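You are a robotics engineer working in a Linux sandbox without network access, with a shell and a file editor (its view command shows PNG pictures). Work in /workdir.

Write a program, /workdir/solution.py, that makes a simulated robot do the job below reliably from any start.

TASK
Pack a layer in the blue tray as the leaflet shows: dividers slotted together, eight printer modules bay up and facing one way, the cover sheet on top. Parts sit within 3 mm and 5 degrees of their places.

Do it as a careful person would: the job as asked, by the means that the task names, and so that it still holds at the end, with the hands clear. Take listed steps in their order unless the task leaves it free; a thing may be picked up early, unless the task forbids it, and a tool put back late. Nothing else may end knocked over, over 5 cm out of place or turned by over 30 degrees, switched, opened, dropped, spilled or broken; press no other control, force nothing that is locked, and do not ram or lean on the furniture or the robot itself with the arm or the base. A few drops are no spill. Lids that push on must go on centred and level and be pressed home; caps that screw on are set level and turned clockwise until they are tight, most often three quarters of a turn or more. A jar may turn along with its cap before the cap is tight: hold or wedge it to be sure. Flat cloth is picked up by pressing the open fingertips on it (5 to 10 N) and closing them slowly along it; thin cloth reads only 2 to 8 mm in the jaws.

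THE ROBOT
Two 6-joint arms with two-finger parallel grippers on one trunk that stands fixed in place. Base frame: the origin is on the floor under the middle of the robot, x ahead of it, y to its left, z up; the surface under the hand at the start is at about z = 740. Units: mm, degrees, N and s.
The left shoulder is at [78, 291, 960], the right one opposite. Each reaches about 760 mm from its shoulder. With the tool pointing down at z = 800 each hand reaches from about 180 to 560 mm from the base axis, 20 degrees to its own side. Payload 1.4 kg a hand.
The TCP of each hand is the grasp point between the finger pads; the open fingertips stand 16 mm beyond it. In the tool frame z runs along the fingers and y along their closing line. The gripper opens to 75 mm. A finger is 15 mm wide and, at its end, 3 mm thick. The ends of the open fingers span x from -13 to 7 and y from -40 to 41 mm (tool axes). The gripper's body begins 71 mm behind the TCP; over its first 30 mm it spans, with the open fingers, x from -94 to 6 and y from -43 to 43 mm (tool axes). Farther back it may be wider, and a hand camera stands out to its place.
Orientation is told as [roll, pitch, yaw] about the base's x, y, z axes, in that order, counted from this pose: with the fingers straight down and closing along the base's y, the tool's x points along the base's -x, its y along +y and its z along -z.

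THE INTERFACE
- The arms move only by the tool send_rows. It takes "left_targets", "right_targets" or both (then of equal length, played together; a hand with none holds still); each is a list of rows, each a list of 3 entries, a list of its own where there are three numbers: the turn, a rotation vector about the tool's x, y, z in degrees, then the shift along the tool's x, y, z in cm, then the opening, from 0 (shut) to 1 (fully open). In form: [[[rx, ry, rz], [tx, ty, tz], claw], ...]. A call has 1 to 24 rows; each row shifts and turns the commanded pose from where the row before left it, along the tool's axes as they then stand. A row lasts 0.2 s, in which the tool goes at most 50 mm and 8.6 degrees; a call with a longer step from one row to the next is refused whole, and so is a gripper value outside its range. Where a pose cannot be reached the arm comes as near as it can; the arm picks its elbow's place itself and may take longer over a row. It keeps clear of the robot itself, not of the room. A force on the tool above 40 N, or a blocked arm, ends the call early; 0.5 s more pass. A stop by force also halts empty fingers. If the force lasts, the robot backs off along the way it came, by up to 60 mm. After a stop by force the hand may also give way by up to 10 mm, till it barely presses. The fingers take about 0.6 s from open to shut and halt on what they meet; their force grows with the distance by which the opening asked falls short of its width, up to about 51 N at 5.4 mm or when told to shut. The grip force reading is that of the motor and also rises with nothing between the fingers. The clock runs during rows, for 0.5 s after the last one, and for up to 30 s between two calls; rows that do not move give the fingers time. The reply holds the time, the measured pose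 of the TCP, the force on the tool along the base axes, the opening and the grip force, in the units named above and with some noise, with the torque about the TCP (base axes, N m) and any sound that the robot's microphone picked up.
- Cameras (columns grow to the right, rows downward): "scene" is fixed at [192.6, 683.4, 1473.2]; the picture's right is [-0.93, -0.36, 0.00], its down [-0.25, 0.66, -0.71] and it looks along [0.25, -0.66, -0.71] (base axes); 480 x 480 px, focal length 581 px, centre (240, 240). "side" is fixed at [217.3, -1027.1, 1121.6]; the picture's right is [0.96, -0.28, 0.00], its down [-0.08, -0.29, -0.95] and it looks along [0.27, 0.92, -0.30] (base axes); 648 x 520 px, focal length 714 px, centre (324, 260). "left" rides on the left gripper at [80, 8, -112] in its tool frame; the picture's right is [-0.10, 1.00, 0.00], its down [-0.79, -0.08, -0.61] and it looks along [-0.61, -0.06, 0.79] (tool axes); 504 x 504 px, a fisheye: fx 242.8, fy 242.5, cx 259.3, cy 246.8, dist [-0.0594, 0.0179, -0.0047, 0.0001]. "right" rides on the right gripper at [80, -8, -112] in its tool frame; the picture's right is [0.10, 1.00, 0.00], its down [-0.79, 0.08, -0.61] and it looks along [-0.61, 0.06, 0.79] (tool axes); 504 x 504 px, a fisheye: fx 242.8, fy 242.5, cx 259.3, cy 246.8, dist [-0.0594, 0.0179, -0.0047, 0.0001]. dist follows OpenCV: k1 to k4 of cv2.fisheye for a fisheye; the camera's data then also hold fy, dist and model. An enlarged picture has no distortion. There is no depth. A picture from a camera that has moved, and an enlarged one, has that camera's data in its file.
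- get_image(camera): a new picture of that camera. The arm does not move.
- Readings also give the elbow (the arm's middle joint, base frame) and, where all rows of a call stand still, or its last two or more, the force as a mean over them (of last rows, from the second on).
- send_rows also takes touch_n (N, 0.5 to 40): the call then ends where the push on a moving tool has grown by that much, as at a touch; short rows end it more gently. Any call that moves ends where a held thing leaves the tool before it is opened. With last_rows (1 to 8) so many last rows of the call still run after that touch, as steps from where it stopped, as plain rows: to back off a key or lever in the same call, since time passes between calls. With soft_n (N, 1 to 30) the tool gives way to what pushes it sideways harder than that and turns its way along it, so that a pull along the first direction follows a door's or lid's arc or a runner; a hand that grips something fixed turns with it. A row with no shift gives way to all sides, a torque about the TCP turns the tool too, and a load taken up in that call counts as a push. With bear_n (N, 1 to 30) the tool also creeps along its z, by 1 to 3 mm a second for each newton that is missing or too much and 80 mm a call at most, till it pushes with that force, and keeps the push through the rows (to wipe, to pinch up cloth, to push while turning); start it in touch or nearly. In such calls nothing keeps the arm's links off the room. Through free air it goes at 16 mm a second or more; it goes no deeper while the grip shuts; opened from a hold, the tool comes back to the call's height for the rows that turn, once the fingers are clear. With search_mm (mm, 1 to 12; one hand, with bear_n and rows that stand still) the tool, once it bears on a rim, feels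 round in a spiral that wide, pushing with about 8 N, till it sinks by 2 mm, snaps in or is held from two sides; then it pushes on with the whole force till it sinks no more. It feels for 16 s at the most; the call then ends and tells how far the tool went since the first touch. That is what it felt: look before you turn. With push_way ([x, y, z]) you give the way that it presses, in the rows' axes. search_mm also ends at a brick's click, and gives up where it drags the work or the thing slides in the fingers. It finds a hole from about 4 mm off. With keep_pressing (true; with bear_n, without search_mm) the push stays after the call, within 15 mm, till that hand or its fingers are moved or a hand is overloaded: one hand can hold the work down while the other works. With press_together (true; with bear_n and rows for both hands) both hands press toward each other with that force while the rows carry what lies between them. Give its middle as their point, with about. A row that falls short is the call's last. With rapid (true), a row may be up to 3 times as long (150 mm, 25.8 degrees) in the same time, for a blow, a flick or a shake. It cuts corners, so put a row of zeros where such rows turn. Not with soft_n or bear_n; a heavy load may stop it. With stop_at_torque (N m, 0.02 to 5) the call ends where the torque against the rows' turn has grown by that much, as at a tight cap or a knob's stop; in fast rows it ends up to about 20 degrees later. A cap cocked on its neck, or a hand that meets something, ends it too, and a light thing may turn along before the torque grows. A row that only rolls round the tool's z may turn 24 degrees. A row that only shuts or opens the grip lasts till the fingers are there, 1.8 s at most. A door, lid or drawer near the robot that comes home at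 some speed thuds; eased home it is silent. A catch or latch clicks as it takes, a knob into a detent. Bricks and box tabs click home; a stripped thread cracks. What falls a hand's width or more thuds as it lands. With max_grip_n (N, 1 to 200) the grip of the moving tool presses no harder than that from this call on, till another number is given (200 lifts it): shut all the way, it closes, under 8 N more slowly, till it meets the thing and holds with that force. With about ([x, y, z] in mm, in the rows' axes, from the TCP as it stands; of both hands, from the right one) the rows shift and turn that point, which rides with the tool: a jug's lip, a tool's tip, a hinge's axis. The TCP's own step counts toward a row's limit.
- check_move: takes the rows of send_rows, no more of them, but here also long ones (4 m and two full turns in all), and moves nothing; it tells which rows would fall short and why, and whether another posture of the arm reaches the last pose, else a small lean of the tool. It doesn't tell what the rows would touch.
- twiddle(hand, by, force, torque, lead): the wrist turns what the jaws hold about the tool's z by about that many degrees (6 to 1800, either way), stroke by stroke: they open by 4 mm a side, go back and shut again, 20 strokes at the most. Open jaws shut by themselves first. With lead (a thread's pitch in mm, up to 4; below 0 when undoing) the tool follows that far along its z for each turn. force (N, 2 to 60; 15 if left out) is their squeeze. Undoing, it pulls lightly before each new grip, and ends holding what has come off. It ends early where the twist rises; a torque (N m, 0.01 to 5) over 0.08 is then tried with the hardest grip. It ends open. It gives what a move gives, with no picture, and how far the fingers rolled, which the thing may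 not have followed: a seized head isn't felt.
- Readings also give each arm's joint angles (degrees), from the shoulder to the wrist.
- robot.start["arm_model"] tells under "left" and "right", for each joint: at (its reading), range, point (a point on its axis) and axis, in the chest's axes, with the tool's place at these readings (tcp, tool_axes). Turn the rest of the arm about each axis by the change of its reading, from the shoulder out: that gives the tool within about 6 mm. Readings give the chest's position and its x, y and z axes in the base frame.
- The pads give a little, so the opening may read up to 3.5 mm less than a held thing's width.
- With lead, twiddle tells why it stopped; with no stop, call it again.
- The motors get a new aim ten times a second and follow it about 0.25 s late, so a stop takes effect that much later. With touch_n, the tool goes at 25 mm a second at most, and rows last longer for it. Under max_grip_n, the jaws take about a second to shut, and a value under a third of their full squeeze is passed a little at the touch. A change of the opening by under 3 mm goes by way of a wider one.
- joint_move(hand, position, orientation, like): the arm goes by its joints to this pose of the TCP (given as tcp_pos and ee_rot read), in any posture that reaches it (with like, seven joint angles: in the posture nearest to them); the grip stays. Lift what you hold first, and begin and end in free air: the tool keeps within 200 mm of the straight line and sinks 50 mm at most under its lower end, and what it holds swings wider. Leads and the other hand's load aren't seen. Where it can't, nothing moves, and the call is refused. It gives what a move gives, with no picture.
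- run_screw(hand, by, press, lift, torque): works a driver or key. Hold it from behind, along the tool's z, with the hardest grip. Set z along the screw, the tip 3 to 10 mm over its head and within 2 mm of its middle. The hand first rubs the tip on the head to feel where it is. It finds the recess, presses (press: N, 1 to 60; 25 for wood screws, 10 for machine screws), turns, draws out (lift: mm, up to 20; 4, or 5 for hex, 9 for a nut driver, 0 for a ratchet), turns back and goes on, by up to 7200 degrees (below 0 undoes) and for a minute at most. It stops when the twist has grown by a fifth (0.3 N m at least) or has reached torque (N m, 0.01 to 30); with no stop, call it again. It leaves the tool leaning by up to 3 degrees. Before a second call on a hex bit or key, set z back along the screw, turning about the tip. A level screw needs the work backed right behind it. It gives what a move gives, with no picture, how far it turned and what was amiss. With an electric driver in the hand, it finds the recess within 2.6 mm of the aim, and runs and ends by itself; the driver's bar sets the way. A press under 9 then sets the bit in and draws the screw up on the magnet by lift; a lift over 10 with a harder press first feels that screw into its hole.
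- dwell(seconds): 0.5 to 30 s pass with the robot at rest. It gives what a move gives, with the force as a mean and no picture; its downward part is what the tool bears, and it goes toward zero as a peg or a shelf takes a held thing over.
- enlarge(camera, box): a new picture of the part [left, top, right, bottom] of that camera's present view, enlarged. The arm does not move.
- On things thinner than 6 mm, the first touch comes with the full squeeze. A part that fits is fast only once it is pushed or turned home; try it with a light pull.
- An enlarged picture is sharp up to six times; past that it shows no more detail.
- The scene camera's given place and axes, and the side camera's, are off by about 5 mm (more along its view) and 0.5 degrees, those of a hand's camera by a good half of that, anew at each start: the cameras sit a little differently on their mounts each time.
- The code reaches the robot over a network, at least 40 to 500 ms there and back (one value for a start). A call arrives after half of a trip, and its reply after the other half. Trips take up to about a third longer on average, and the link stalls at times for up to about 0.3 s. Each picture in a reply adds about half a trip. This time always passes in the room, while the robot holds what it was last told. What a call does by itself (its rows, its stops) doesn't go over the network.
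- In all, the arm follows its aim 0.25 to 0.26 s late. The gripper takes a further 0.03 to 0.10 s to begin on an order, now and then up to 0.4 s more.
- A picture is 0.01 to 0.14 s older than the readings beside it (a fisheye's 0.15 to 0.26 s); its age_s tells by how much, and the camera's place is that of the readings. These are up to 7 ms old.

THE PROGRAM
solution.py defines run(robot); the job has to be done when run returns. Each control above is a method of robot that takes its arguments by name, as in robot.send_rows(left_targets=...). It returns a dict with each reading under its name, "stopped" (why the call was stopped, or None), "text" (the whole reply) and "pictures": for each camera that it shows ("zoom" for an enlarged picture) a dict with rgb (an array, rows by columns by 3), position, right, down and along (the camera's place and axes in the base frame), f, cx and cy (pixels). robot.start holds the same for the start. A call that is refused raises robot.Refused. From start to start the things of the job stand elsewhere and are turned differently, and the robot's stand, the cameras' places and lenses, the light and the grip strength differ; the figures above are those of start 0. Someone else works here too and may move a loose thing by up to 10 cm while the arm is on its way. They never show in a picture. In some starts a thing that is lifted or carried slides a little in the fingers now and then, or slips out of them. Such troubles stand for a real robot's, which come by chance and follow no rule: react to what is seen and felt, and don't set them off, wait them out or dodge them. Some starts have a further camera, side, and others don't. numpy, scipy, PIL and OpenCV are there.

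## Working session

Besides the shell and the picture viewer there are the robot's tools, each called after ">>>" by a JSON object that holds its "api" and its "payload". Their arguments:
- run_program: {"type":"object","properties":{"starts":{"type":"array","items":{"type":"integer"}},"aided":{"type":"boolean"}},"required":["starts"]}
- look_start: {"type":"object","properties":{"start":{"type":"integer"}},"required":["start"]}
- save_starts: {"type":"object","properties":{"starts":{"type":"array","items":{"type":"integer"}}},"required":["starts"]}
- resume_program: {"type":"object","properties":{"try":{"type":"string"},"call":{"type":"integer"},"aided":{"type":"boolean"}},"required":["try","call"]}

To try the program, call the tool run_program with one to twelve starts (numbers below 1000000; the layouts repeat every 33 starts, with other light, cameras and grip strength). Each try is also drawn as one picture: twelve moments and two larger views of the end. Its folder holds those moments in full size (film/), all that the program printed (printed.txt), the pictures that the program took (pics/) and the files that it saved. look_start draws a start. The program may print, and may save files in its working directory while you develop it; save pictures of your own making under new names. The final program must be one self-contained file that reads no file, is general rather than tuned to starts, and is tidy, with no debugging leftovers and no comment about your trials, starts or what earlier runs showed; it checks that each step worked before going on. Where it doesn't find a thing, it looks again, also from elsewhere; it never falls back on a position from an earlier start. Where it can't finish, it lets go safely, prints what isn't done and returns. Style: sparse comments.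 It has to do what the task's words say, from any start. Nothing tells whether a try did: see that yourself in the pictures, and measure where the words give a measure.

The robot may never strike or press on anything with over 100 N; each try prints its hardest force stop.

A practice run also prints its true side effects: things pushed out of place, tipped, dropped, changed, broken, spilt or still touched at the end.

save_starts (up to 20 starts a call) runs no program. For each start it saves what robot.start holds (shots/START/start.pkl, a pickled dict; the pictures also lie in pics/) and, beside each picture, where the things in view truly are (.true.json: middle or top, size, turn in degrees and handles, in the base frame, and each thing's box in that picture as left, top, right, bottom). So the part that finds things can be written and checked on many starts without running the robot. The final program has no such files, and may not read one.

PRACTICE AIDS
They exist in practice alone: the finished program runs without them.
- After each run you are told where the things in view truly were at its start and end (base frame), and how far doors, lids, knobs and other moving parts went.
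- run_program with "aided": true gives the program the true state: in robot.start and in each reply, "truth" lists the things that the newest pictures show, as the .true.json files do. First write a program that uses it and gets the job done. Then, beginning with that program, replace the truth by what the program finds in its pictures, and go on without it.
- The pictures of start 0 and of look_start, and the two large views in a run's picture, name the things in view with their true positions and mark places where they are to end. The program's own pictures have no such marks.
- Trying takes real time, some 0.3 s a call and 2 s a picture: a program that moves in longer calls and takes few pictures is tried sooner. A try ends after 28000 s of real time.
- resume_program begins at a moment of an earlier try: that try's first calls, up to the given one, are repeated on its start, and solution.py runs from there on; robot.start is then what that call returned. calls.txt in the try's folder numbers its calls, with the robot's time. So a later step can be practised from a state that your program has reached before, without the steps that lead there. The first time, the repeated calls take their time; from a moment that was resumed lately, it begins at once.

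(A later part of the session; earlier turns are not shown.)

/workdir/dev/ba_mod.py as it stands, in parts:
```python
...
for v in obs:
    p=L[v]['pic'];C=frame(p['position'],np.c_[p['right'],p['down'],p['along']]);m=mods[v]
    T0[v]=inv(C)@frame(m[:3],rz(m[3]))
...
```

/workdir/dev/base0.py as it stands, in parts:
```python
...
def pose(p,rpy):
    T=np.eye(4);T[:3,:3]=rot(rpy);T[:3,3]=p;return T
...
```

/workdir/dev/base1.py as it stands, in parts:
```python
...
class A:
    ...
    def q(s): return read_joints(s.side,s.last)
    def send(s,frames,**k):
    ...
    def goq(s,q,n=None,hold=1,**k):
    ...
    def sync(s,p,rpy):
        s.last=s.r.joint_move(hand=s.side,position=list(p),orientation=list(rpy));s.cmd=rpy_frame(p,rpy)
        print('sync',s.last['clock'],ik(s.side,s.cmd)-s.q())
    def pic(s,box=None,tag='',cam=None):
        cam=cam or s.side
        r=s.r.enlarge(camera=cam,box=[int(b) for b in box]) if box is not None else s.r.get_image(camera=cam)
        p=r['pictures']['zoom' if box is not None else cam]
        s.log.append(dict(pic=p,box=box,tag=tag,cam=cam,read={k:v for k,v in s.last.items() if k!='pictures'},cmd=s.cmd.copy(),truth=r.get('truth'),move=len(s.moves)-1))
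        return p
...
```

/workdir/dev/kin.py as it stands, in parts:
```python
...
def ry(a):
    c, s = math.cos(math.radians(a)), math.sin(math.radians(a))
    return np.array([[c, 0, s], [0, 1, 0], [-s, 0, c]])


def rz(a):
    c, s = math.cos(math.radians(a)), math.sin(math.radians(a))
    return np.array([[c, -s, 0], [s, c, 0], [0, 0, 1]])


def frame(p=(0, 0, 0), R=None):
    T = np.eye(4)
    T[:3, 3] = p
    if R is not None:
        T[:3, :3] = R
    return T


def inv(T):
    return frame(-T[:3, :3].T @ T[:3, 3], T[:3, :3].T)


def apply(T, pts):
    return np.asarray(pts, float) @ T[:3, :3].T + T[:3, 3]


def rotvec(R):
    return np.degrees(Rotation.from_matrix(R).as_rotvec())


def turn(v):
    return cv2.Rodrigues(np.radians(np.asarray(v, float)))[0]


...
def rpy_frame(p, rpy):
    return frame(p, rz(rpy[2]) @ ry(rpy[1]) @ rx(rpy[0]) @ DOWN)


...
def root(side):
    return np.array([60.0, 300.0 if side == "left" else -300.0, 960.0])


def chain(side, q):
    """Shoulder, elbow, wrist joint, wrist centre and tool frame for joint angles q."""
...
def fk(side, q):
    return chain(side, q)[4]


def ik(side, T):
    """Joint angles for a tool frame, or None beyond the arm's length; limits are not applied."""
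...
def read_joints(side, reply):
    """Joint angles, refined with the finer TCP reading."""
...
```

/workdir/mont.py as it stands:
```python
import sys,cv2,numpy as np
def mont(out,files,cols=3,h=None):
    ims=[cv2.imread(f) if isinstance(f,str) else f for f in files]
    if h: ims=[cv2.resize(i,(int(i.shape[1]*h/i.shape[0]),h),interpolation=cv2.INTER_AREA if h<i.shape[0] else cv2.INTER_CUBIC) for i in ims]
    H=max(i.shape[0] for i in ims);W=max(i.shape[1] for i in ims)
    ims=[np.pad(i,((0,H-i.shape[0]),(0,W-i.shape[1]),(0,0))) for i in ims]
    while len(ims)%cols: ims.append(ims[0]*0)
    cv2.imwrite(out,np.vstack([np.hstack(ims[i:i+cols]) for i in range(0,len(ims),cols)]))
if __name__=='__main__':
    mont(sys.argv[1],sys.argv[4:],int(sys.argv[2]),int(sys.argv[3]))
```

```bash
cd /workdir; cat > dev/vis.py <<'E'
from kin import *  # dev
from scipy.spatial import ConvexHull

NONE, BLUE, DARK, TAN, WHITE, MIXED = range(6)


class View:
    """A picture with its lens model."""

    def __init__(self, pic):
        self.rgb = np.asarray(pic["rgb"], np.float32)
        self.f = np.array([pic["f"], pic.get("fy", pic["f"])], float)
        self.c = np.array([pic["cx"], pic["cy"]], float) - 0.5
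        self.k = np.asarray(pic["dist"], float) if "dist" in pic else None
        self.given = frame(pic["position"], np.c_[pic["right"], pic["down"], pic["along"]])
        self.size = np.array(self.rgb.shape[1::-1])
        self.soft = cv2.GaussianBlur(self.rgb, (0, 0), 0.7)
        r, g, b = self.soft[::4, ::4].reshape(-1, 3).T
        mat = (g > 1.45 * r) & (g > 50) & (b < 1.35 * g)
        self.mat_blue = float(np.median(b[mat] / g[mat])) if mat.sum() > 150 else 1.1

    def _bend(self, t):
        return t * (1 + t ** 2 * (self.k[0] + t ** 2 * (self.k[1] + t ** 2 * (self.k[2] + t ** 2 * self.k[3]))))

    def project(self, X):
        if self.k is None:
            return self.c + self.f * X[..., :2] / np.maximum(X[..., 2:], 1e-3)
        r = np.maximum(np.hypot(X[..., 0], X[..., 1]), 1e-9)
        t = np.minimum(np.arctan2(r, X[..., 2]), 1.6)
        return self.c + self.f * X[..., :2] * (self._bend(t) / r)[..., None]

    def rays(self, uv):
        p = (np.asarray(uv, float) - self.c) / self.f
        r = np.maximum(np.hypot(p[..., 0], p[..., 1]), 1e-9)
        t = np.arctan(r)
        if self.k is not None:
            t = r.copy()
            for _ in range(6):
                t = np.minimum(t + r - self._bend(t), 1.6)
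        return np.concatenate([p * (np.sin(t) / r)[..., None], np.cos(t)[..., None]], -1)

    def inside(self, uv, pad=2.0):
        ok = np.all((uv > pad) & (uv < self.size - 1 - pad), -1)
        if self.k is not None:
            ok &= np.hypot(uv[..., 0] - self.c[0], uv[..., 1] - self.c[1]) < 250 - pad
        return ok

    def sample(self, uv, image=None):
        image = self.soft if image is None else image
        m = uv.astype(np.float32)
        return cv2.remap(image, m[..., 0], m[..., 1], cv2.INTER_LINEAR, borderMode=cv2.BORDER_REPLICATE)


class Shape:
    """A union of convex parts, with points along their edges."""

    def __init__(self, parts, spacing):
        hulls, points = [], []
        for vertices, material in parts:
            hull = ConvexHull(vertices)
            hulls.append(np.unique(hull.equations.round(5) + 0.0, axis=0))
            for i, (tri, near) in enumerate(zip(hull.simplices, hull.neighbors)):
                for k in range(3):
                    n1, n2 = hull.equations[i, :3], hull.equations[near[k], :3]
                    a, b = hull.points[np.delete(tri, k)]
                    length = np.linalg.norm(b - a)
                    if near[k] < i or n1 @ n2 > 0.99999 or length < 0.45 * spacing:
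                        continue
                    count = max(1, round(length / spacing))
                    for s in (np.arange(count) + 0.5) / count:
                        points.append(np.r_[a + s * (b - a), (b - a) / length, n1, n2, material])
        self.planes = np.tile([0, 0, 0, -1.0], (len(hulls), max(map(len, hulls)), 1))
        for i, h in enumerate(hulls):
            self.planes[i, :len(h)] = h
        self.materials = np.array([m for _, m in parts])
        self.vertices = np.vstack([v for v, _ in parts])
        self.middles = np.array([(v.min(0) + v.max(0)) / 2 for v, _ in parts])
        self.radii = np.array([np.linalg.norm(v - m, axis=1).max() for (v, _), m in zip(parts, self.middles)])
        e = np.array(points)
        e = e[self.distance(e[:, :3]) > -0.05]
        self.point, self.tangent, self.n1, self.n2, self.material = e[:, :3], e[:, 3:6], e[:, 6:9], e[:, 9:12], e[:, 12]

    def distance(self, X):
        """A lower bound of the distance to the shape; negative inside."""
        return (np.einsum("pfk,nk->npf", self.planes[..., :3], X) + self.planes[..., 3]).max(2).min(1)

    def cast(self, origin, dirs):
        """Range and material of the first hit along each unit ray."""
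        depth, material = np.full(len(dirs), np.inf), np.zeros(len(dirs), int)
        to = self.middles - origin
        ray, part = np.nonzero((to ** 2).sum(1) - (dirs @ to.T) ** 2 < self.radii ** 2)
        if len(ray):
            slope = np.einsum("nfk,nk->nf", self.planes[part, :, :3], dirs[ray]) + 1e-12
            t = -(self.planes[..., :3] @ origin + self.planes[..., 3])[part] / slope
            enter = np.where(slope < 0, t, 0).max(1)
            hit = np.nonzero(enter < np.where(slope > 0, t, np.inf).min(1))[0]
            hit = hit[np.argsort(-enter[hit])]
            depth[ray[hit]], material[ray[hit]] = enter[hit], self.materials[part[hit]]
        return depth, material


class Body:
    """A shape at a pose in the base frame, or in the tool frame where it rides with the hand."""

    def __init__(self, shape, pose, sigma=None, rides=False):
        self.shape, self.pose, self.rides = shape, pose.copy(), rides
        self.sigma = None if sigma is None else np.array(sigma, float)
        self.seen = self.matched = 0
        self.spread = np.full(6, np.inf)

    @property
    def score(self):
        return self.matched / max(self.seen, 15)


def cast_all(placed, dirs):
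    depth, material = np.full(len(dirs), np.inf), np.zeros(len(dirs), int)
    for shape, T in placed:
        d, m = shape.cast(-T[:3, :3].T @ T[:3, 3], dirs @ T[:3, :3])
        nearer = d < depth
        depth[nearer], material[nearer] = d[nearer], m[nearer]
    return depth, material


def outline(view, shape, T, placed, limit=450):
    """Edge points of a shape, at T from the camera, that show between two materials."""
    eye = -T[:3, :3].T @ T[:3, 3]
    look = shape.point - eye
    f1, f2 = (look * shape.n1).sum(1) < 0, (look * shape.n2).sum(1) < 0
    X = apply(T, shape.point)
    uv = view.project(X)
    i = np.nonzero(((f1 ^ f2) | (f1 & (shape.material == WHITE))) & view.inside(uv, 5) & (X[:, 2] > 5))[0]
    X, uv = X[i], uv[i]
    along = view.project(X + 0.1 * shape.tangent[i] @ T[:3, :3].T) - uv
    speed = np.linalg.norm(along, axis=1) + 1e-9
    normal = along[:, ::-1] * [1, -1] / speed[:, None]
    reach = np.linalg.norm(X, axis=1)
    steps = np.array([-2.2, -0.5, 0.0, 0.5, 2.2])
    depth, material = cast_all(placed, view.rays(uv[:, None] + steps[:, None] * normal[:, None]).reshape(-1, 3))
    depth, material = depth.reshape(-1, 5), material.reshape(-1, 5)
    a, b = material[:, 1], material[:, 3]
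    ok = (a != b) & (a == material[:, 0]) & (b == material[:, 4]) & (np.maximum(a, b) != MIXED)
    ok &= (depth[:, 2] > reach - 1.0) & (speed > 0.02 * view.f[0] / reach)
    ok &= (a == shape.material[i]) | (b == shape.material[i])
    keep = np.nonzero(ok)[0]
    if len(keep) > limit:
        keep = keep[np.linspace(0, len(keep) - 1, limit).astype(int)]
    normal = normal * np.where(b > a, 1, -1)[:, None]
    return shape.point[i[keep]], uv[keep], normal[keep], np.maximum(a, b)[keep], reach[keep]


def edge_strength(view, uv, normal, kind, offsets):
    """Rise toward each edge's leading material, at the given offsets along its normal."""
    side = normal[:, ::-1] * [1, -1]
    at = uv[:, None] + offsets[None, :, None] * normal[:, None]
    rgb = sum(view.sample(at + s * side[:, None]) for s in (-1.5, 0, 1.5)) / 3
    r, g, b = rgb[..., 0], rgb[..., 1], rgb[..., 2]
    k = kind[:, None]
    level = np.select([k == WHITE, k == TAN, k == DARK], [rgb.min(2), r - b, -rgb.max(2)], 2.5 * (b - view.mat_blue * g))
    return np.gradient(level, offsets, axis=1) * view.inside(at, 1)


def match_edges(view, uv, normal, kind, radius):
    """Offset of the best picture edge within each radius, and whether there is one."""
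    step = 0.5 if radius.max() < 8 else 1.0
    half = int(min(radius.max(), 60) / step) + 2
    offsets = np.arange(-half, half + 1) * step
    rise = edge_strength(view, uv, normal, kind, offsets)
    left, mid, right = rise[:, :-2], rise[:, 1:-1], rise[:, 2:]
    far = np.abs(offsets[1:-1]) / radius[:, None]
    merit = np.where((mid >= left) & (mid > right) & (mid > 3) & (far <= 1), np.minimum(mid, 30) * (1 - 0.6 * far), 0)
    n, j = np.arange(len(uv)), merit.argmax(1)
    curve = np.minimum(left[n, j] - 2 * mid[n, j] + right[n, j], -1e-6)
    shift = offsets[1:-1][j] + step * np.clip(0.5 * (left[n, j] - right[n, j]) / curve, -1, 1)
    return shift, merit[n, j] > 0, np.clip(mid[n, j] / 12, 0, 1)


def twist(v):
    return frame(v[:3], turn(v[3:]))


def untwist(T):
    return np.r_[T[:3, 3], rotvec(T[:3, :3])]


def pixel_jacobian(view, T, points, normal, carrier=None):
    """Change along the normal per twist of the body, or per twist of the camera's carrier."""
    X = apply(T, points)
    uv = view.project(X)
    grad = np.stack([((view.project(X + 0.01 * e) - uv) * normal).sum(1) * 100 for e in np.eye(3)], 1)
    if carrier is None:
        g = grad @ T[:3, :3]
        return uv, np.c_[g, np.radians(np.cross(points, g))]
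    g = -grad @ carrier[:3, :3].T
    return uv, np.c_[g, np.radians(np.cross(apply(carrier, X), g))]


def fit(views, mount, hand, bodies, radii=(8, 5, 3, 1.8, 1.2), trace=None):
    """Refines the poses of the hand and of all bodies that have a sigma, by their edges; radii in mm."""
    free = [b for b in [hand] + bodies if b.sigma is not None and b.sigma.any()]
    slot = {id(b): slice(6 * i, 6 * i + 6) for i, b in enumerate(free)}
    start = [b.pose.copy() for b in free]
    prior = np.concatenate([1 / np.maximum(b.sigma, 1e-4) ** 2 for b in free] + [[]])
    H = np.diag(prior)

    def from_camera(b):
        return inv(mount if b.rides else hand.pose @ mount) @ b.pose

    for radius in radii:
        placed = [(b.shape, from_camera(b)) for b in bodies]
        found = []
        for b, (_, T) in zip(bodies, placed):
            b.seen = b.matched = 0
            for view in views if b.sigma is not None else []:
                points, uv, normal, kind, reach = outline(view, b.shape, T, placed)
                if len(points):
                    span = np.maximum(radius * view.f[0] / reach, 2.0)
                    shift, ok, weight = match_edges(view, uv, normal, kind, span)
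                    b.seen += len(points)
                    found.append((b, view, points[ok], (uv + shift[:, None] * normal)[ok], normal[ok], weight[ok],
                                  span[ok], reach[ok]))
        for step in range(3):
            H = np.diag(prior)
            g = -prior * np.concatenate([untwist(inv(s) @ b.pose) for s, b in zip(start, free)] + [[]])
            for b, view, points, goal, normal, weight, span, reach in found:
                J = np.zeros((len(points), len(prior)))
                uv, own = pixel_jacobian(view, from_camera(b), points, normal)
                if id(b) in slot:
                    J[:, slot[id(b)]] = own
                if id(hand) in slot and not b.rides:
                    J[:, slot[id(hand)]] = pixel_jacobian(view, from_camera(b), points, normal, mount)[1]
                e = ((goal - uv) * normal).sum(1)
                noise = np.maximum(0.45, span / (3 + 2 * step))
                w = weight / (noise ** 2 + e ** 2) / 6
                H += (J.T * w) @ J
                g += J.T @ (w * e)
                if step == 2:
                    b.matched += int((np.abs(e) < np.maximum(1.0, 0.55 * view.f[0] / reach)).sum())
                    if trace is not None and radius == radii[-1]:  # dev
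                        trace.append((b, view, points, uv, goal, normal, e, reach))  # dev
            if free:
                delta = np.linalg.solve(H, g)
                for b in free:
                    b.pose = b.pose @ twist(delta[slot[id(b)]])
    if free:
        spread = np.sqrt(np.diag(np.linalg.inv(H)))
        for b in free:
            b.spread = spread[slot[id(b)]]


def box(x, y, z):
    return np.array([(a, b, c) for a in x for b in y for c in z], float)


def prism(axis, span, polygon):
    return np.array([np.insert(np.array(p, float), axis, s) for p in polygon for s in span])


def circle(a, b, r, n=10):
    return [(a + r * math.cos(t), b + r * math.sin(t)) for t in np.arange(n) * 2 * math.pi / n]
E
cat > dev/shapes.py <<'E'
from vis import *  # dev

TABLE = 740.0


def tray_shape(L=165.5, W=71.5, H=22.0, wall=3.0, r=1.2, floor=2.0, rb=1.0):
    c = 0.293 * r
    def section(o):
        s, o = np.sign(o), abs(o)
        return [(s * a, z) for a, z in [(o - rb, 0), (o - .293 * rb, .293 * rb), (o, rb), (o, H - r), (o - c, H - c), (o - r, H), (o - wall + r, H),
                                        (o - wall + c, H - c), (o - wall, H - r), (o - wall, 0)]]
    parts = [(box((-L + 1, L - 1), (-W + 1, W - 1), (0.5, floor)), BLUE)]
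    for s in (-1, 1):
        parts.append((prism(0, (-L + 1, L - 1), section(s * W)), BLUE))
        parts.append((prism(1, (-W + 1, W - 1), section(s * L)), BLUE))
    return Shape(parts, 4.0)


def finger_shape(sign, tip=16.0, xf=6.3, t0=3.0, t1=7.0, t2=22.5, g1=0.9, g2=2.3):
    def ring(z, back, inner, outer):
        return box((back, xf), (sign * inner, sign * (inner + outer)), (z,))
    rings = [ring(tip, -5.5, 0, t0), ring(tip - 27, -30, g1, t1), ring(tip - 56, -57, g2*.8, 16.3), ring(tip - 76, -94, g2, t2), ring(tip - 88, -94, g2, t2)]
    return Shape([(np.vstack(rings[i:i + 2]), DARK) for i in range(4)], 2.0)
E
cat > dev/dbg.py <<'E'
import sys;sys.path.insert(0,'/workdir/dev');sys.path.insert(0,'/workdir')
import pickle,time,glob,json
from vis import *
from mont import mont
np.set_printoptions(precision=2,suppress=True,linewidth=170)
def draw(view,mount,hand,bodies,scale=2,crop=None,gamma=0.8):
    im=cv2.resize((255*(view.rgb[...,::-1]/255)**gamma).astype(np.uint8),None,fx=scale,fy=scale,interpolation=cv2.INTER_CUBIC)
    placed=[(b.shape,inv(mount if b.rides else hand.pose@mount)@b.pose) for b in bodies]
    for b,(s,T) in zip(bodies,placed):
        p,uv,n,k,reach=outline(view,s,T,placed,2000)
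        if not len(p): continue
        sh,ok,w=match_edges(view,uv,n,k,np.maximum(1.2*view.f[0]/reach,2))
        good=ok&(np.abs(sh)<np.maximum(1,.55*view.f[0]/reach))
        for u,g in zip(uv,good):
            cv2.circle(im,tuple(((u+.5)*scale*16-8).round().astype(int)),16,(0,255,0) if g else (0,0,255),-1,cv2.LINE_AA,4)
    if crop is not None:
        c=[int(max(0,x)*scale) for x in crop];im=im[c[1]:c[3],c[0]:c[2]]
    return im
E
cat > dev/t.py <<'E'
from dbg import *
from shapes import *
tray=tray_shape();FL,FR=finger_shape(-1),finger_shape(1)
mount=frame([80.1,-7.85,-111],turn([-30.58,-27.72,81.08]))
log=pickle.load(open('runs/005_start0/right_log.pkl','rb'))
ims=[]
for i in (1,3,7,9):
    e=log[i];v=View(e['pic']);q=read_joints('right',e['read'])
    hand=Body(None,fk('right',q),[20,20,20,4,4,4])
    T=Body(tray,frame([477,-142,740],rz(96)),np.zeros(6))
    w=e['read']['right_width']/2
    B=[T,Body(FL,frame([0,-w,0]),rides=True),Body(FR,frame([0,w,0]),rides=True)]
    t=time.time();fit([v],mount,hand,B,(20,15,10,6,3,1.8,1.2));print(time.time()-t,untwist(inv(fk('right',q))@hand.pose),hand.spread,T.seen,T.score,v.mat_blue)
    ims.append(draw(v,mount,hand,B,1.5))
mont('m.png',ims,2)
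E
python3 dev/t.py
```

```text
0.15900826454162598 [-1.82  0.81  3.88  0.9  -1.14  0.14] [0.73 0.93 0.2  0.21 0.26 0.05] 239 1.0 1.0735347270965576
0.12616229057312012 [ 0.35  0.09  4.05  0.86 -1.75  0.17] [1.32 0.57 0.9  0.15 0.88 0.06] 145 1.0 1.0755120515823364
0.1011202335357666 [-2.71  0.81  2.97  0.9  -0.58  0.28] [0.19 0.46 0.92 0.21 0.5  0.11] 106 0.9339622641509434 1.0640971660614014
0.08974123001098633 [-1.85  0.33  3.63  0.07 -0.53  0.09] [0.73 0.83 0.51 0.48 0.25 0.1 ] 107 1.0 1.0746746063232422
```

View /workdir/m.png

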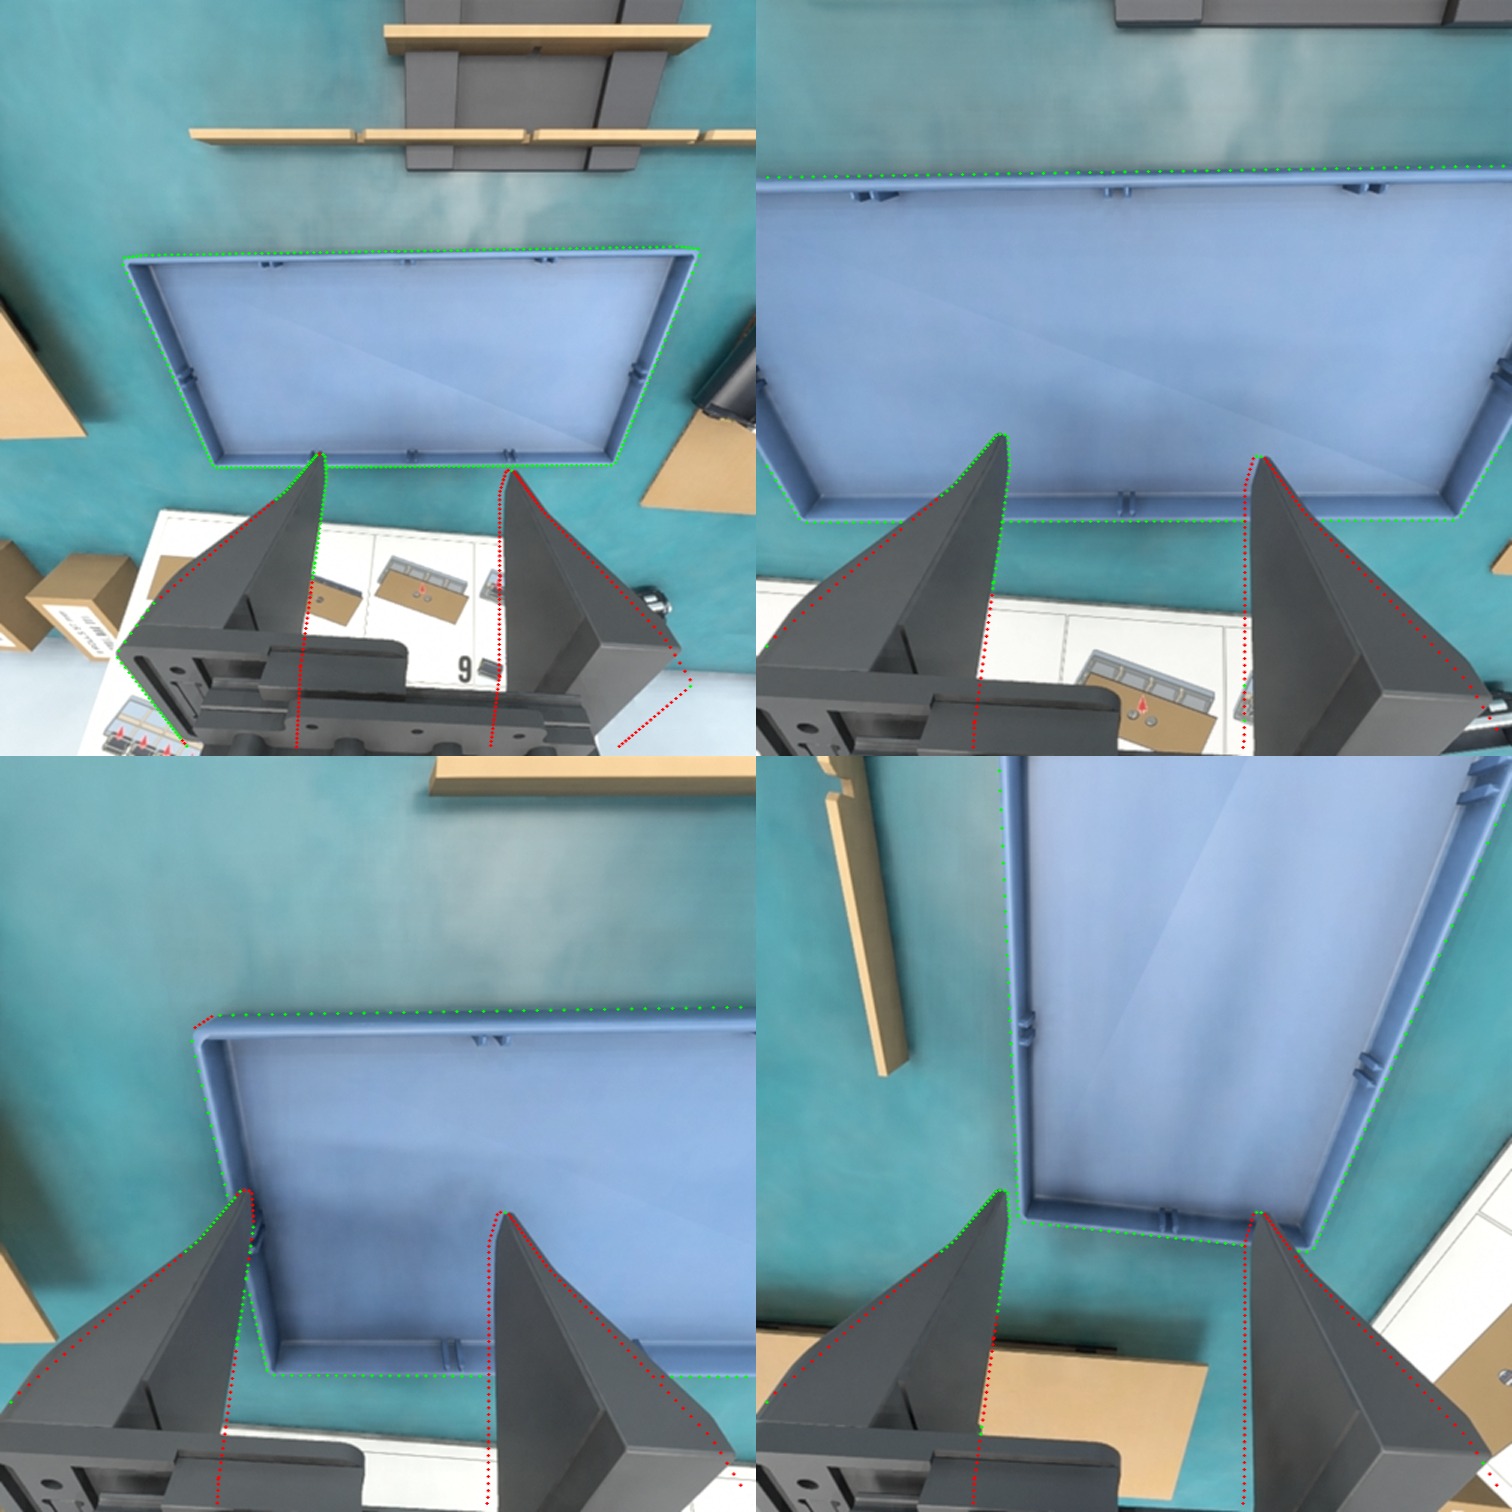

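```bash
cd /workdir; cat > dev/kinerr.py <<'E'
from dbg import *
from shapes import *
from scipy.optimize import least_squares
tray=tray_shape();FL,FR=finger_shape(-1),finger_shape(1)
body=Shape([(box((-94,6),(-65,65),(-90,-70)),MIXED),(box((-74,-14),(-30,30),(-200,-90)),MIXED)],50)
mount=frame([80.1,-7.85,-111],turn([-30.58,-27.72,81.08]))
out={}
for s in (0,1,2,5):
    log,moves=pickle.load(open(f'runs/006_start{s}/right_log.pkl','rb'))
    t=[t for t in json.load(open(f'shots/{s}/pics/000_scene.true.json'))['things'] if 'tray' in t['name']][0]
    out[s]=[]
    for e in log:
        if e['box'] is not None: continue
        v=View(e['pic']);q=read_joints('right',e['read'])
        hand=Body(None,fk('right',q),[20,20,20,4,4,4])
        T=Body(tray,frame([*t['centre'][:2],740],rz(t['yaw'])),np.zeros(6))
        w=e['read']['right_width']/2
        B=[T,Body(FL,frame([0,-w,0]),rides=True),Body(FR,frame([0,w,0]),rides=True),Body(body,np.eye(4),rides=True)]
        fit([v],mount,hand,B,(25,20,15,10,6,3,1.8,1.2))
        dq=ik('right',hand.pose);dq=dq-q if dq is not None else None
        if s in(1,2): print(s,e['tag'],q.round(),untwist(inv(fk('right',q))@hand.pose),hand.spread.round(1),T.seen,round(T.score,2))
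        out[s].append((q,hand.pose,hand.spread,T.score,e['tag'],T.pose))
pickle.dump(out,open('dev/kinerr.pkl','wb'))
E
python3 dev/kinerr.py
```

```text
1  [ 30.  45.  76.  56.  -0. -37.] [ 3.86  0.6  -0.9   0.49 -2.53 -1.21] [0.3 1.5 0.4 0.4 0.2 0.2] 199 0.99
1  [ 32.  37.  88.  36. -15.  30.] [-0.23 -1.27 -3.58  0.94 -0.24 -0.72] [1.2 1.5 0.4 0.8 0.5 0.1] 195 1.0
1  [18. 56. 49. 74. 14. -9.] [ 0.42  1.67  0.7   1.44 -0.88 -1.53] [0.8 0.6 0.4 0.2 0.4 0.1] 209 1.0
1  [ 23.  54.  61.  70.   3. -17.] [ 2.09  2.25 -0.02  1.57 -2.07 -1.13] [0.6 1.  0.8 0.2 0.4 0.1] 197 1.0
1  [ 33.  36.  79.  41. -14. -31.] [ 5.55  0.69 -4.68  0.5  -2.52 -0.86] [0.5 1.1 0.3 0.3 0.2 0.1] 222 1.0
1  [ 41.  36.  79.  64. -12. -40.] [ 4.31  0.68 -0.76  0.41 -2.78 -0.83] [0.6 1.9 0.6 0.4 0.2 0.2] 204 1.0
1  [39. 52. 61. 63.  3. 42.] [-0.58  0.01 -3.31  1.3   0.1  -1.34] [1.8 1.6 1.9 0.9 0.2 0.1] 150 1.0
1  [ 39.  22. 118.  12.  -7. -89.] [ -0.78  -1.45 -29.65   1.64   2.04  -0.63] [1.7 1.1 2.7 0.2 0.7 0.2] 176 0.95
1  [30. 33. 96. 40.  2. 53.] [-0.37 -0.37 -3.41  1.64  0.26 -1.31] [0.4 0.8 0.7 0.5 0.2 0.1] 201 1.0
1  [26. 28. 95. 50. 11. 43.] [ 0.39  0.78 -2.55  1.85  0.36 -1.65] [0.8 1.  1.1 0.5 0.3 0.1] 214 1.0
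1  [28. 34. 87. 31. -8. -7.] [ 2.98  2.05 -5.05  1.36 -1.88 -0.99] [0.7 0.8 0.3 0.2 0.3 0.1] 203 1.0
1  [41. 46. 66. 46. -8. 45.] [-0.25  0.77 -3.24  1.69 -0.19 -0.78] [1.3 2.  0.6 0.8 0.3 0.2] 140 1.0
1  [ 46.  40.  84.  49. -16. -38.] [ 4.05  2.19 -2.34  0.64 -2.24 -0.72] [0.7 1.4 0.7 0.3 0.2 0.2] 211 1.0
1  [ 32.  20. 121.  24. -13. -94.] [ 3.48 -1.26 -3.19 -1.79 -1.57 -1.3 ] [1.1 0.7 0.5 0.2 0.3 0.1] 202 1.0
1  [ 34.  33.  87.  42.   0. -28.] [ 4.24  0.7  -2.51  1.02 -2.32 -1.08] [0.5 1.1 0.5 0.3 0.2 0.1] 237 1.0
1  [ 20.  33.  92.  29.   6. -28.] [ 5.4   2.08 -3.21  0.69 -2.34 -1.56] [0.5 0.8 0.2 0.2 0.2 0.1] 233 1.0
1  [ 32.  31.  90.  62. -12. -37.] [ 3.02  1.69 -1.03  0.54 -2.65 -0.63] [0.5 1.6 1.6 0.4 0.3 0.2] 190 0.99
1  [  29.   30.   99.   40.    4. -103.] [ 3.61 -2.9  -2.98 -1.47 -1.4  -1.63] [1.2 0.7 1.3 0.4 0.4 0.1] 195 0.91
1 sweep [ 29.  44.  77.  46.  -7. -29.] [ 3.47  0.88 -2.96  0.66 -2.28 -0.86] [0.3 0.8 0.2 0.2 0.2 0.1] 228 0.99
1 sweep [ 30.  44.  78.  47.  -6. -27.] [ 3.77  0.37 -1.77  0.96 -2.25 -0.9 ] [0.4 1.  0.3 0.2 0.2 0.1] 218 1.0
1 sweep [ 31.  43.  79.  49.  -5. -25.] [ 3.66  0.4  -1.84  1.02 -2.33 -1.08] [0.4 1.  0.3 0.2 0.2 0.1] 211 0.99
1 sweep [ 31.  43.  79.  48.  -5. -26.] [ 4.65  2.95 -2.45  0.71 -2.26 -1.37] [0.4 1.  0.3 0.2 0.2 0.1] 214 1.0
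1 sweep [ 29.  44.  77.  46.  -7. -28.] [ 4.53  3.1  -3.14  0.65 -2.23 -1.28] [0.3 0.9 0.2 0.2 0.2 0.1] 225 1.0
1 sweep [ 30.  44.  77.  47.  -6. -27.] [ 3.06  0.41 -2.19  0.89 -2.37 -0.91] [0.4 1.  0.2 0.2 0.2 0.1] 220 0.99
1 sweep [ 31.  43.  79.  49.  -5. -26.] [ 3.5  -0.   -1.28  0.95 -2.32 -1.  ] [0.4 1.  0.3 0.2 0.2 0.1] 213 0.99
2  [ 28.  27. 106.  52.  -3.  55.] [-0.03 -0.24 -1.9   0.77  0.15  1.57] [1.5 1.9 1.9 1.1 0.3 0.1] 138 0.99
2  [  3.  19. 120.  39.   1.  -9.] [-1.6  -0.76 -0.92  0.68 -1.3   1.17] [0.3 2.1 0.4 0.5 0.2 0.2] 197 0.96
2  [  4.   7. 130.  19.  -4.  56.] [-1.98  0.51 -2.58  0.78  0.17  1.63] [1.3 1.6 0.3 0.8 0.5 0.1] 210 0.99
2  [-9. 33. 90. 63. 12. 19.] [-5.13 -0.31 -0.88  1.06 -0.42  1.16] [0.9 0.7 0.4 0.2 0.4 0.1] 222 0.98
2  [ -5.  28. 104.  52.   1.  10.] [-2.28  2.21 -2.02  1.57 -0.84  1.7 ] [0.6 1.5 1.  0.4 0.4 0.1] 198 0.97
2  [  6.   3. 123.  26.  -2.  -7.] [ 0.27 -1.34 -4.59  0.41 -1.55  1.51] [0.6 1.2 0.3 0.3 0.2 0.1] 229 0.94
2  [ 14.  -3. 128.  47.  -9. -14.] [-0.09 -2.57 -1.    0.28 -1.59  1.6 ] [0.6 2.2 0.6 0.4 0.2 0.2] 211 0.98
2  [ 17.  16. 119.  42.   5.  64.] [30.28 -6.   -8.9  -1.11  0.69  1.75] [1.9 1.4 1.5 0.7 0.3 0.1] 158 0.92
2  [  3. -10. 154.   9.   9. -57.] [-10.01   2.81 -28.32   3.88   2.34   2.08] [2.  0.8 2.6 0.3 0.7 0.2] 183 0.85
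2  [ -1.   9. 132.  31.   7.  84.] [-0.64  4.33  1.7   3.34 -0.05  0.9 ] [0.6 1.1 1.  0.7 0.2 0.1] 207 0.91
2  [ -9.   6. 123.  52.  14.  79.] [ 3.7   8.59  8.76  5.27 -0.78  0.01] [1.  0.7 1.4 0.4 0.3 0.2] 219 0.9
2  [ -1.   8. 124.  19.   6.  18.] [-0.15  1.59 -5.32  1.37 -1.25  1.52] [0.7 1.  0.3 0.3 0.3 0.1] 201 1.0
2  [ 21.   8. 124.  25.   1.  64.] [-1.88  1.13 -1.95  0.79  0.31  1.64] [1.2 1.5 0.5 0.6 0.3 0.1] 142 1.0
2  [ 24.   0. 139.  27. -11. -15.] [-0.88 -1.58 -2.21  0.51 -1.26  1.55] [0.5 1.3 0.7 0.3 0.2 0.2] 212 0.97
2  [-11.  -6. 151.  16.   1. -54.] [-5.18 -1.31 -1.66 -0.59 -0.74  1.24] [1.2 0.6 0.5 0.2 0.3 0.1] 203 1.0
2  [  6.   2. 128.  34.   9.  -1.] [-0.26 -1.04 -3.    1.01 -1.3   1.34] [0.5 1.1 0.6 0.3 0.2 0.1] 231 1.0
2  [-12.  14. 118.  29.  19.   2.] [-0.1   0.61 -3.4   0.64 -1.28  1.1 ] [0.5 0.9 0.2 0.2 0.2 0.1] 244 0.95
2  [ -2.  -0. 128.  46. -11.  -3.] [-0.72 -0.51 -0.51  0.57 -1.62  1.88] [0.6 1.4 1.1 0.3 0.2 0.2] 207 0.99
2 sweep [  2.  16. 121.  28.  -1.  -3.] [-1.49 -1.55 -2.5   0.79 -1.28  1.68] [0.3 0.9 0.2 0.2 0.2 0.1] 226 0.96
2 sweep [  3.  16. 121.  29.   0.  -1.] [-1.4  -1.6  -2.46  0.91 -1.3   1.66] [0.3 0.9 0.2 0.2 0.2 0.1] 222 0.98
2 sweep [  4.  15. 122.  30.   2.   1.] [-1.37 -1.33 -2.12  1.02 -1.19  1.63] [0.3 1.  0.3 0.2 0.2 0.1] 217 0.97
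2 sweep [  4.  15. 122.  30.   1.  -0.] [-1.18  0.71 -2.43  0.72 -1.18  1.26] [0.3 1.  0.3 0.2 0.2 0.1] 220 0.97
2 sweep [  3.  16. 121.  28.  -0.  -2.] [-1.22  1.06 -2.32  0.69 -1.24  1.28] [0.3 0.9 0.2 0.2 0.2 0.1] 228 0.96
2 sweep [  3.  16. 121.  29.   0.  -1.] [-1.45 -1.36 -2.48  0.87 -1.2   1.6 ] [0.3 0.9 0.2 0.2 0.2 0.1] 224 0.96
2 sweep [  4.  15. 122.  31.   2.   1.] [-1.25 -1.33 -1.87  1.06 -1.21  1.58] [0.3 1.  0.3 0.2 0.2 0.1] 217 0.97
```

```bash
cd /workdir; cat > dev/kinfit.py <<'E'
from dbg import *
from scipy.optimize import least_squares
out=pickle.load(open('dev/kinerr.pkl','rb'))
def grav(q):
    sh,el,j4,wr,T=chain('right',q);R1=rz(q[0]);R4=R1@ry(q[1]+q[2]+q[3]-180)
    axes=[np.array([0,0,1.]),R1[:,1],R1[:,1],R1[:,1],R4[:,0],-T[:3,2]];pts=[root('right'),sh,el,j4,wr,wr]
    ms=[(1,1.47,(sh+el)/2),(2,0.98,(el+j4)/2),(3,0.47,j4*.2+wr*.8),(4,0.40,wr+T[:3,2]*15),(5,0.65,apply(T,[-38,0,-90]))]
    return np.array([sum(m*9.81e-3*np.cross(c-pts[j],[0,0,-1])@axes[j] for k,m,c in ms if k>=j) for j in range(6)])
for s in out:
    log,moves=pickle.load(open(f'runs/006_start{s}/right_log.pkl','rb'));log=[e for e in log if e['box'] is None]
    D=[]
    for e,o in zip(log,out[s]):
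        m=e['move'];play=np.zeros(6)
        for a,b in zip(moves[:m],moves[1:m+1]): play=np.clip(play+(b['q']-a['q'])/.18,-1,1)
        er=untwist(inv(fk('right',o[0]))@o[1])
        if np.abs(er[:3]).max()<8.5 and o[3]>.85: D.append((o[0],o[1],np.maximum(o[2],[.3]*3+[.1]*3),play,grav(o[0]),o[5]))
    def res(x):
        r=[]
        for q,T,sp,play,tau,tr in D:
            qt=q+x[:6]+x[6:12]*tau-x[12:18]*np.where(np.abs(tau)>[9,.3,.3,.1,.1,.1],-np.sign(tau),play)
            M=fk('right',qt)@twist(x[18:24])
            W=tr@frame([x[24],x[25],0],rz(x[26]))@inv(tr)
            r+=list(untwist(inv(M)@W@T)/sp)
        return np.r_[r,x[:6]/1,x[6:12]/[1,.2,.2,1,1,1],x[12:18]/.3,x[18:21]/2.5,x[21:24]/.3,x[24:27]/.4]
    f=least_squares(res,np.zeros(27),loss='soft_l1');x=f.x
    print(s,len(D),'off',x[:6],'comp',x[6:12],'play',x[12:18],'mount',x[18:24])
    R=f.fun[:len(D)*6].reshape(-1,6)*np.array([d[2] for d in D]);print('   rms',R.std(0),'max',np.abs(R).max(0))
    if s==0: print(np.array([d[4] for d in D[:6]]))
    E=np.array([m['qc']-m['q'] for m in moves]);dq=np.diff([m['q'] for m in moves],axis=0)
    big=np.array([m['tag']=='big' for m in moves])[1:]
    if s<2:
      for j in range(6): print('  j',j,'+',np.sort(E[1:][big&(dq[:,j]>1),j]),'-',np.sort(E[1:][big&(dq[:,j]<-1),j]))
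      sw=[m for m in moves if m['tag']=='sweep']
      print(np.c_[np.array([m['qc']-m['q'] for m in sw]),np.diff([moves[-25]['q']]+[m['q'] for m in sw],axis=0)][:17])
E
python3 dev/kinfit.py
```

```text
0 24 off [ 0.4  -1.41  1.32 -1.52 -1.   -0.54] comp [ 0.    0.04  0.07  0.38 -0.37 -0.15] play [ 0.13 -0.08  0.07  0.01  0.16  0.04] mount [-2.57 -0.51  2.7   0.25 -0.02  0.05]
   rms [0.73 0.76 0.91 0.21 0.28 0.14] max [1.48 2.36 2.28 0.49 0.58 0.3 ]
[[ 0.   11.97  4.79 -0.17  0.04  0.  ]
 [ 0.    9.83  4.58  0.03 -0.01  0.  ]
 [ 0.    9.03  5.    0.53  0.13 -0.01]
 [ 0.   11.21  4.86 -0.06 -0.13  0.01]
 [ 0.   10.6   4.58 -0.17 -0.03  0.  ]
 [ 0.    9.2   5.41  0.65  0.08  0.  ]]
  j 0 + [0.12 0.13 0.18 0.2  0.25 0.25 0.29 0.3  0.44] - [-0.34 -0.34 -0.29 -0.27 -0.25 -0.24 -0.02]
  j 1 + [0.5  0.52 0.61 0.61 0.61 0.68 0.72 0.8 ] - [-1.35 -1.17 -1.12 -1.06 -1.05 -1.   -0.98 -0.82 -0.74 -0.72]
  j 2 + [0.13 0.31 0.33 0.46 0.48 0.55 0.56 0.66 0.79] - [-0.61 -0.61 -0.52 -0.46 -0.44 -0.43 -0.41 -0.2 ]
  j 3 + [0.26 0.34 0.38 0.46 0.51 0.62 0.67 0.8 ] - [-0.88 -0.78 -0.78 -0.75 -0.56 -0.55 -0.52 -0.49 -0.37 -0.35]
  j 4 + [0.3  0.31 0.37 0.41 0.43 0.51 0.59 0.63] - [-0.69 -0.54 -0.53 -0.49 -0.46 -0.42 -0.4  -0.37]
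  j 5 + [0.46 0.47 0.49 0.52 0.57 0.66] - [-0.7  -0.62 -0.54 -0.49 -0.43 -0.41 -0.41 -0.4  -0.39 -0.36 -0.19]
[[ 0.03  0.34 -0.15 -0.14  0.4   0.42  0.12 -0.04 -0.   -0.01  0.43  0.64]
 [ 0.14  0.03  0.14  0.22  0.53  0.58  0.19  0.02  0.    0.04  0.27  0.25]
 [ 0.17 -0.28  0.46  0.38  0.81  0.68  0.27  0.01 -0.02  0.24  0.12  0.3 ]
 [ 0.27 -0.52  0.35  0.68  0.5   0.66  0.2  -0.06  0.41  0.1   0.71  0.42]
 [ 0.19 -0.78  0.36  0.57  0.66  0.63  0.38 -0.04  0.29  0.51  0.24  0.43]
 [ 0.35 -0.96  0.07  0.78  0.33  0.63  0.14 -0.12  0.59  0.19  0.73  0.4 ]
 [ 0.23 -1.02  0.21  0.53  0.41  0.57  0.42 -0.23  0.16  0.65  0.32  0.46]
 [ 0.16 -0.99  0.16  0.75  0.8   0.66  0.37 -0.33  0.35  0.18  0.01  0.31]
 [ 0.1  -0.72 -0.16  0.33  0.43  0.14 -0.24  0.03  0.01  0.02 -0.02  0.12]
 [-0.19 -0.41 -0.37 -0.06  0.18  0.03 -0.01 -0.01 -0.08 -0.02 -0.15 -0.29]
 [-0.29 -0.19 -0.33 -0.42 -0.21 -0.28 -0.2   0.08 -0.35 -0.03 -0.01 -0.09]
 [-0.34  0.13 -0.63 -0.3  -0.2  -0.28 -0.25 -0.02  0.01 -0.53 -0.42 -0.4 ]
 [-0.31  0.4  -0.31 -0.7  -0.35 -0.27 -0.33  0.03 -0.62 -0.   -0.25 -0.41]
 [-0.18  0.62 -0.47 -0.57 -0.57 -0.36 -0.43  0.08 -0.14 -0.53 -0.18 -0.31]
 [-0.12  0.53 -0.35 -0.46 -0.67 -0.57 -0.35  0.39 -0.42 -0.51 -0.29 -0.19]
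 [-0.06  0.46 -0.13 -0.66 -0.8  -0.48 -0.37  0.37 -0.52 -0.2  -0.28 -0.49]
 [-0.01  0.21  0.13 -0.24 -0.37 -0.05  0.26 -0.06  0.03 -0.02 -0.03 -0.02]]
1 24 off [ 1.   -1.52  1.55 -2.12 -1.79  0.38] comp [0.   0.06 0.03 0.03 0.11 0.21] play [ 0.12 -0.08  0.08  0.05  0.1   0.05] mount [ 2.81 -0.64 -2.67 -0.02 -0.36 -0.02]
   rms [0.93 0.76 0.8  0.29 0.24 0.11] max [2.22 1.89 1.8  0.97 0.74 0.26]
  j 0 + [0.03 0.07 0.12 0.18 0.18 0.24 0.28 0.29 0.38] - [-0.23 -0.23 -0.22 -0.18 -0.12  0.05  0.2 ]
  j 1 + [0.42 0.51 0.7  0.76 0.95 1.12 1.22] - [-1.56 -1.24 -1.21 -1.03 -1.01 -1.01 -0.91 -0.69]
  j 2 + [0.43 0.61 0.64 0.71 0.71 0.73 0.97 1.18] - [-1.39 -1.32 -0.78 -0.74 -0.52 -0.46 -0.06  0.03  0.36]
  j 3 + [-0.26 -0.18  0.07  0.28  0.32  0.5   0.6   0.65  0.88] - [-1.15 -1.   -0.92 -0.82 -0.77 -0.73 -0.69 -0.56 -0.02]
  j 4 + [0.38 0.42 0.46 0.48 0.5  0.52 0.63 0.77 0.89] - [-0.85 -0.73 -0.55 -0.53 -0.52 -0.41 -0.36 -0.31]
  j 5 + [0.39 0.4  0.4  0.41 0.5  0.57] - [-0.81 -0.74 -0.73 -0.67 -0.57 -0.56 -0.53 -0.45 -0.39 -0.27 -0.2 ]
[[ 0.25  0.4   0.03  0.02 -0.16  0.32  0.33  0.05 -0.25  0.66  0.03  0.49]
 [ 0.37  0.18 -0.16  0.46  0.04  0.28  0.18 -0.08  0.49 -0.04  0.2   0.43]
 [ 0.35 -0.14  0.17 -0.01  0.36  0.31  0.32  0.02 -0.03  0.87  0.07  0.38]
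 [ 0.24 -0.39  0.04  0.4   0.71  0.29  0.41 -0.06  0.43 -0.02  0.05  0.42]
 [ 0.3  -0.7  -0.11  0.75  0.55  0.19  0.24  0.01  0.45  0.05  0.57  0.5 ]
 [ 0.25 -0.85 -0.14  0.46  0.72  0.41  0.35 -0.15  0.33  0.7   0.23  0.18]
 [ 0.36 -1.06  0.17  0.41  0.75  0.37  0.18 -0.09 -0.01  0.44  0.37  0.44]
 [ 0.29 -1.12  0.23  0.45  0.54  0.28  0.38 -0.24  0.24  0.36  0.61  0.49]
 [ 0.2  -0.73 -0.13  0.26  0.24 -0.14 -0.22 -0.09  0.06 -0.21 -0.1   0.02]
 [-0.06 -0.51 -0.38 -0.19 -0.07 -0.46 -0.04  0.08 -0.05  0.05 -0.09 -0.09]
 [-0.06 -0.17 -0.71 -0.04 -0.47 -0.64 -0.31 -0.04  0.03 -0.55  0.   -0.22]
 [-0.14  0.09 -0.88 -0.34 -0.75 -0.51 -0.21  0.04 -0.13 -0.1  -0.12 -0.53]
 [-0.05  0.31 -0.51 -0.41 -0.86 -0.65 -0.39  0.08 -0.67 -0.33 -0.3  -0.26]
 [-0.33  0.63 -0.71 -0.45 -0.5  -0.54 -0.02 -0.02 -0.09 -0.36 -0.75 -0.51]
 [-0.33  0.44 -0.33 -0.74 -0.56 -0.62 -0.3   0.49 -0.68 -0.11 -0.34 -0.33]
 [-0.23  0.73 -0.6  -0.19 -0.68 -0.67 -0.4   0.01 -0.03 -0.95 -0.27 -0.34]
 [-0.06  0.48 -0.33  0.17 -0.34 -0.31  0.12 -0.05  0.03  0.05  0.06  0.04]]
2 22 off [-0.08 -1.75  1.13 -1.42 -0.46 -1.44] comp [-0.    0.07  0.06  0.4  -0.29 -0.1 ] play [ 0.11 -0.08  0.07  0.04  0.12  0.04] mount [-2.58  0.28 -0.51  0.33 -0.08  0.07]
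   rms [1.14 1.01 1.21 0.5  0.32 0.11] max [3.1  2.99 4.17 1.73 0.63 0.32]
5 7 off [ 0.52  0.69 -0.81  0.73 -2.22  0.6 ] comp [ 0.    0.01  0.05  0.59 -0.45 -0.1 ] play [ 0.07  0.05 -0.06  0.05  0.05  0.15] mount [ 0.15 -2.88  1.14 -0.06  0.17 -0.03]
   rms [1.51 1.33 4.17 0.74 0.75 0.11] max [ 3.92  2.56 10.91  2.03  1.87  0.23]
```

```bash
cd /workdir; cat dev/kin.py dev/base1.py > solution.py; cat >> solution.py <<'E'
def run(robot):
    np.set_printoptions(precision=2,suppress=True,linewidth=160)
    R=A(robot,'right');rng=np.random.default_rng(2)
    R.sync([400,-250,900],[0,0,0])
    D=np.array([.25,.85,.5,.6,.5,.5]);rec=[]
    home=ik('right',rpy_frame([480,-180,830],[0,-12,0]))
    R.goq(home)
    def do(path,mode,par):
        q0=R.q();R.send([fk('right',p) for p in path]);rec.append((mode,par,q0,R.q(),np.array(path),R.last['right_force'],R.last['right_wrist_torque']))
    for mode,n in (('p1',40),('p2',30),('dither',24),('dither2',24),('ramp',30)):
        for i in range(n):
            q=R.q();sg=np.where(q-home+rng.normal(0,.5,6)>0,-1,1)
            if mode=='p1': a=sg*D*rng.uniform(1,3,6);do([q+a,q],mode,a)
            if mode=='p2': a=sg*D*rng.uniform(.8,2.2,6);do([q+a,q+a,q],mode,a)
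            if mode=='dither':
                t=home+rng.uniform(-.4,.4,6);do([t+D*s for s in(2.6,-2.4,2.2,-2,1.8,-1.6,1.4,-1.2,0)],mode,t)
            if mode=='dither2':
                t=home+rng.uniform(-.4,.4,6);do([t+D*s for s in(1.6,1.6,-1.45,-1.45,1.3,1.3,-1.15,-1.15,1,1,-.85,-.85,0)],mode,t)
            if mode=='ramp':
                t=q+sg*rng.uniform(1,2.5,6);a=q+sg*D*.8;b=t+sg*D;do([a+(b-a)*k/3 for k in range(4)]+[b,t],mode,t)
    pickle.dump(rec,open('rec.pkl','wb'))
E
```

```text
(no output)
```

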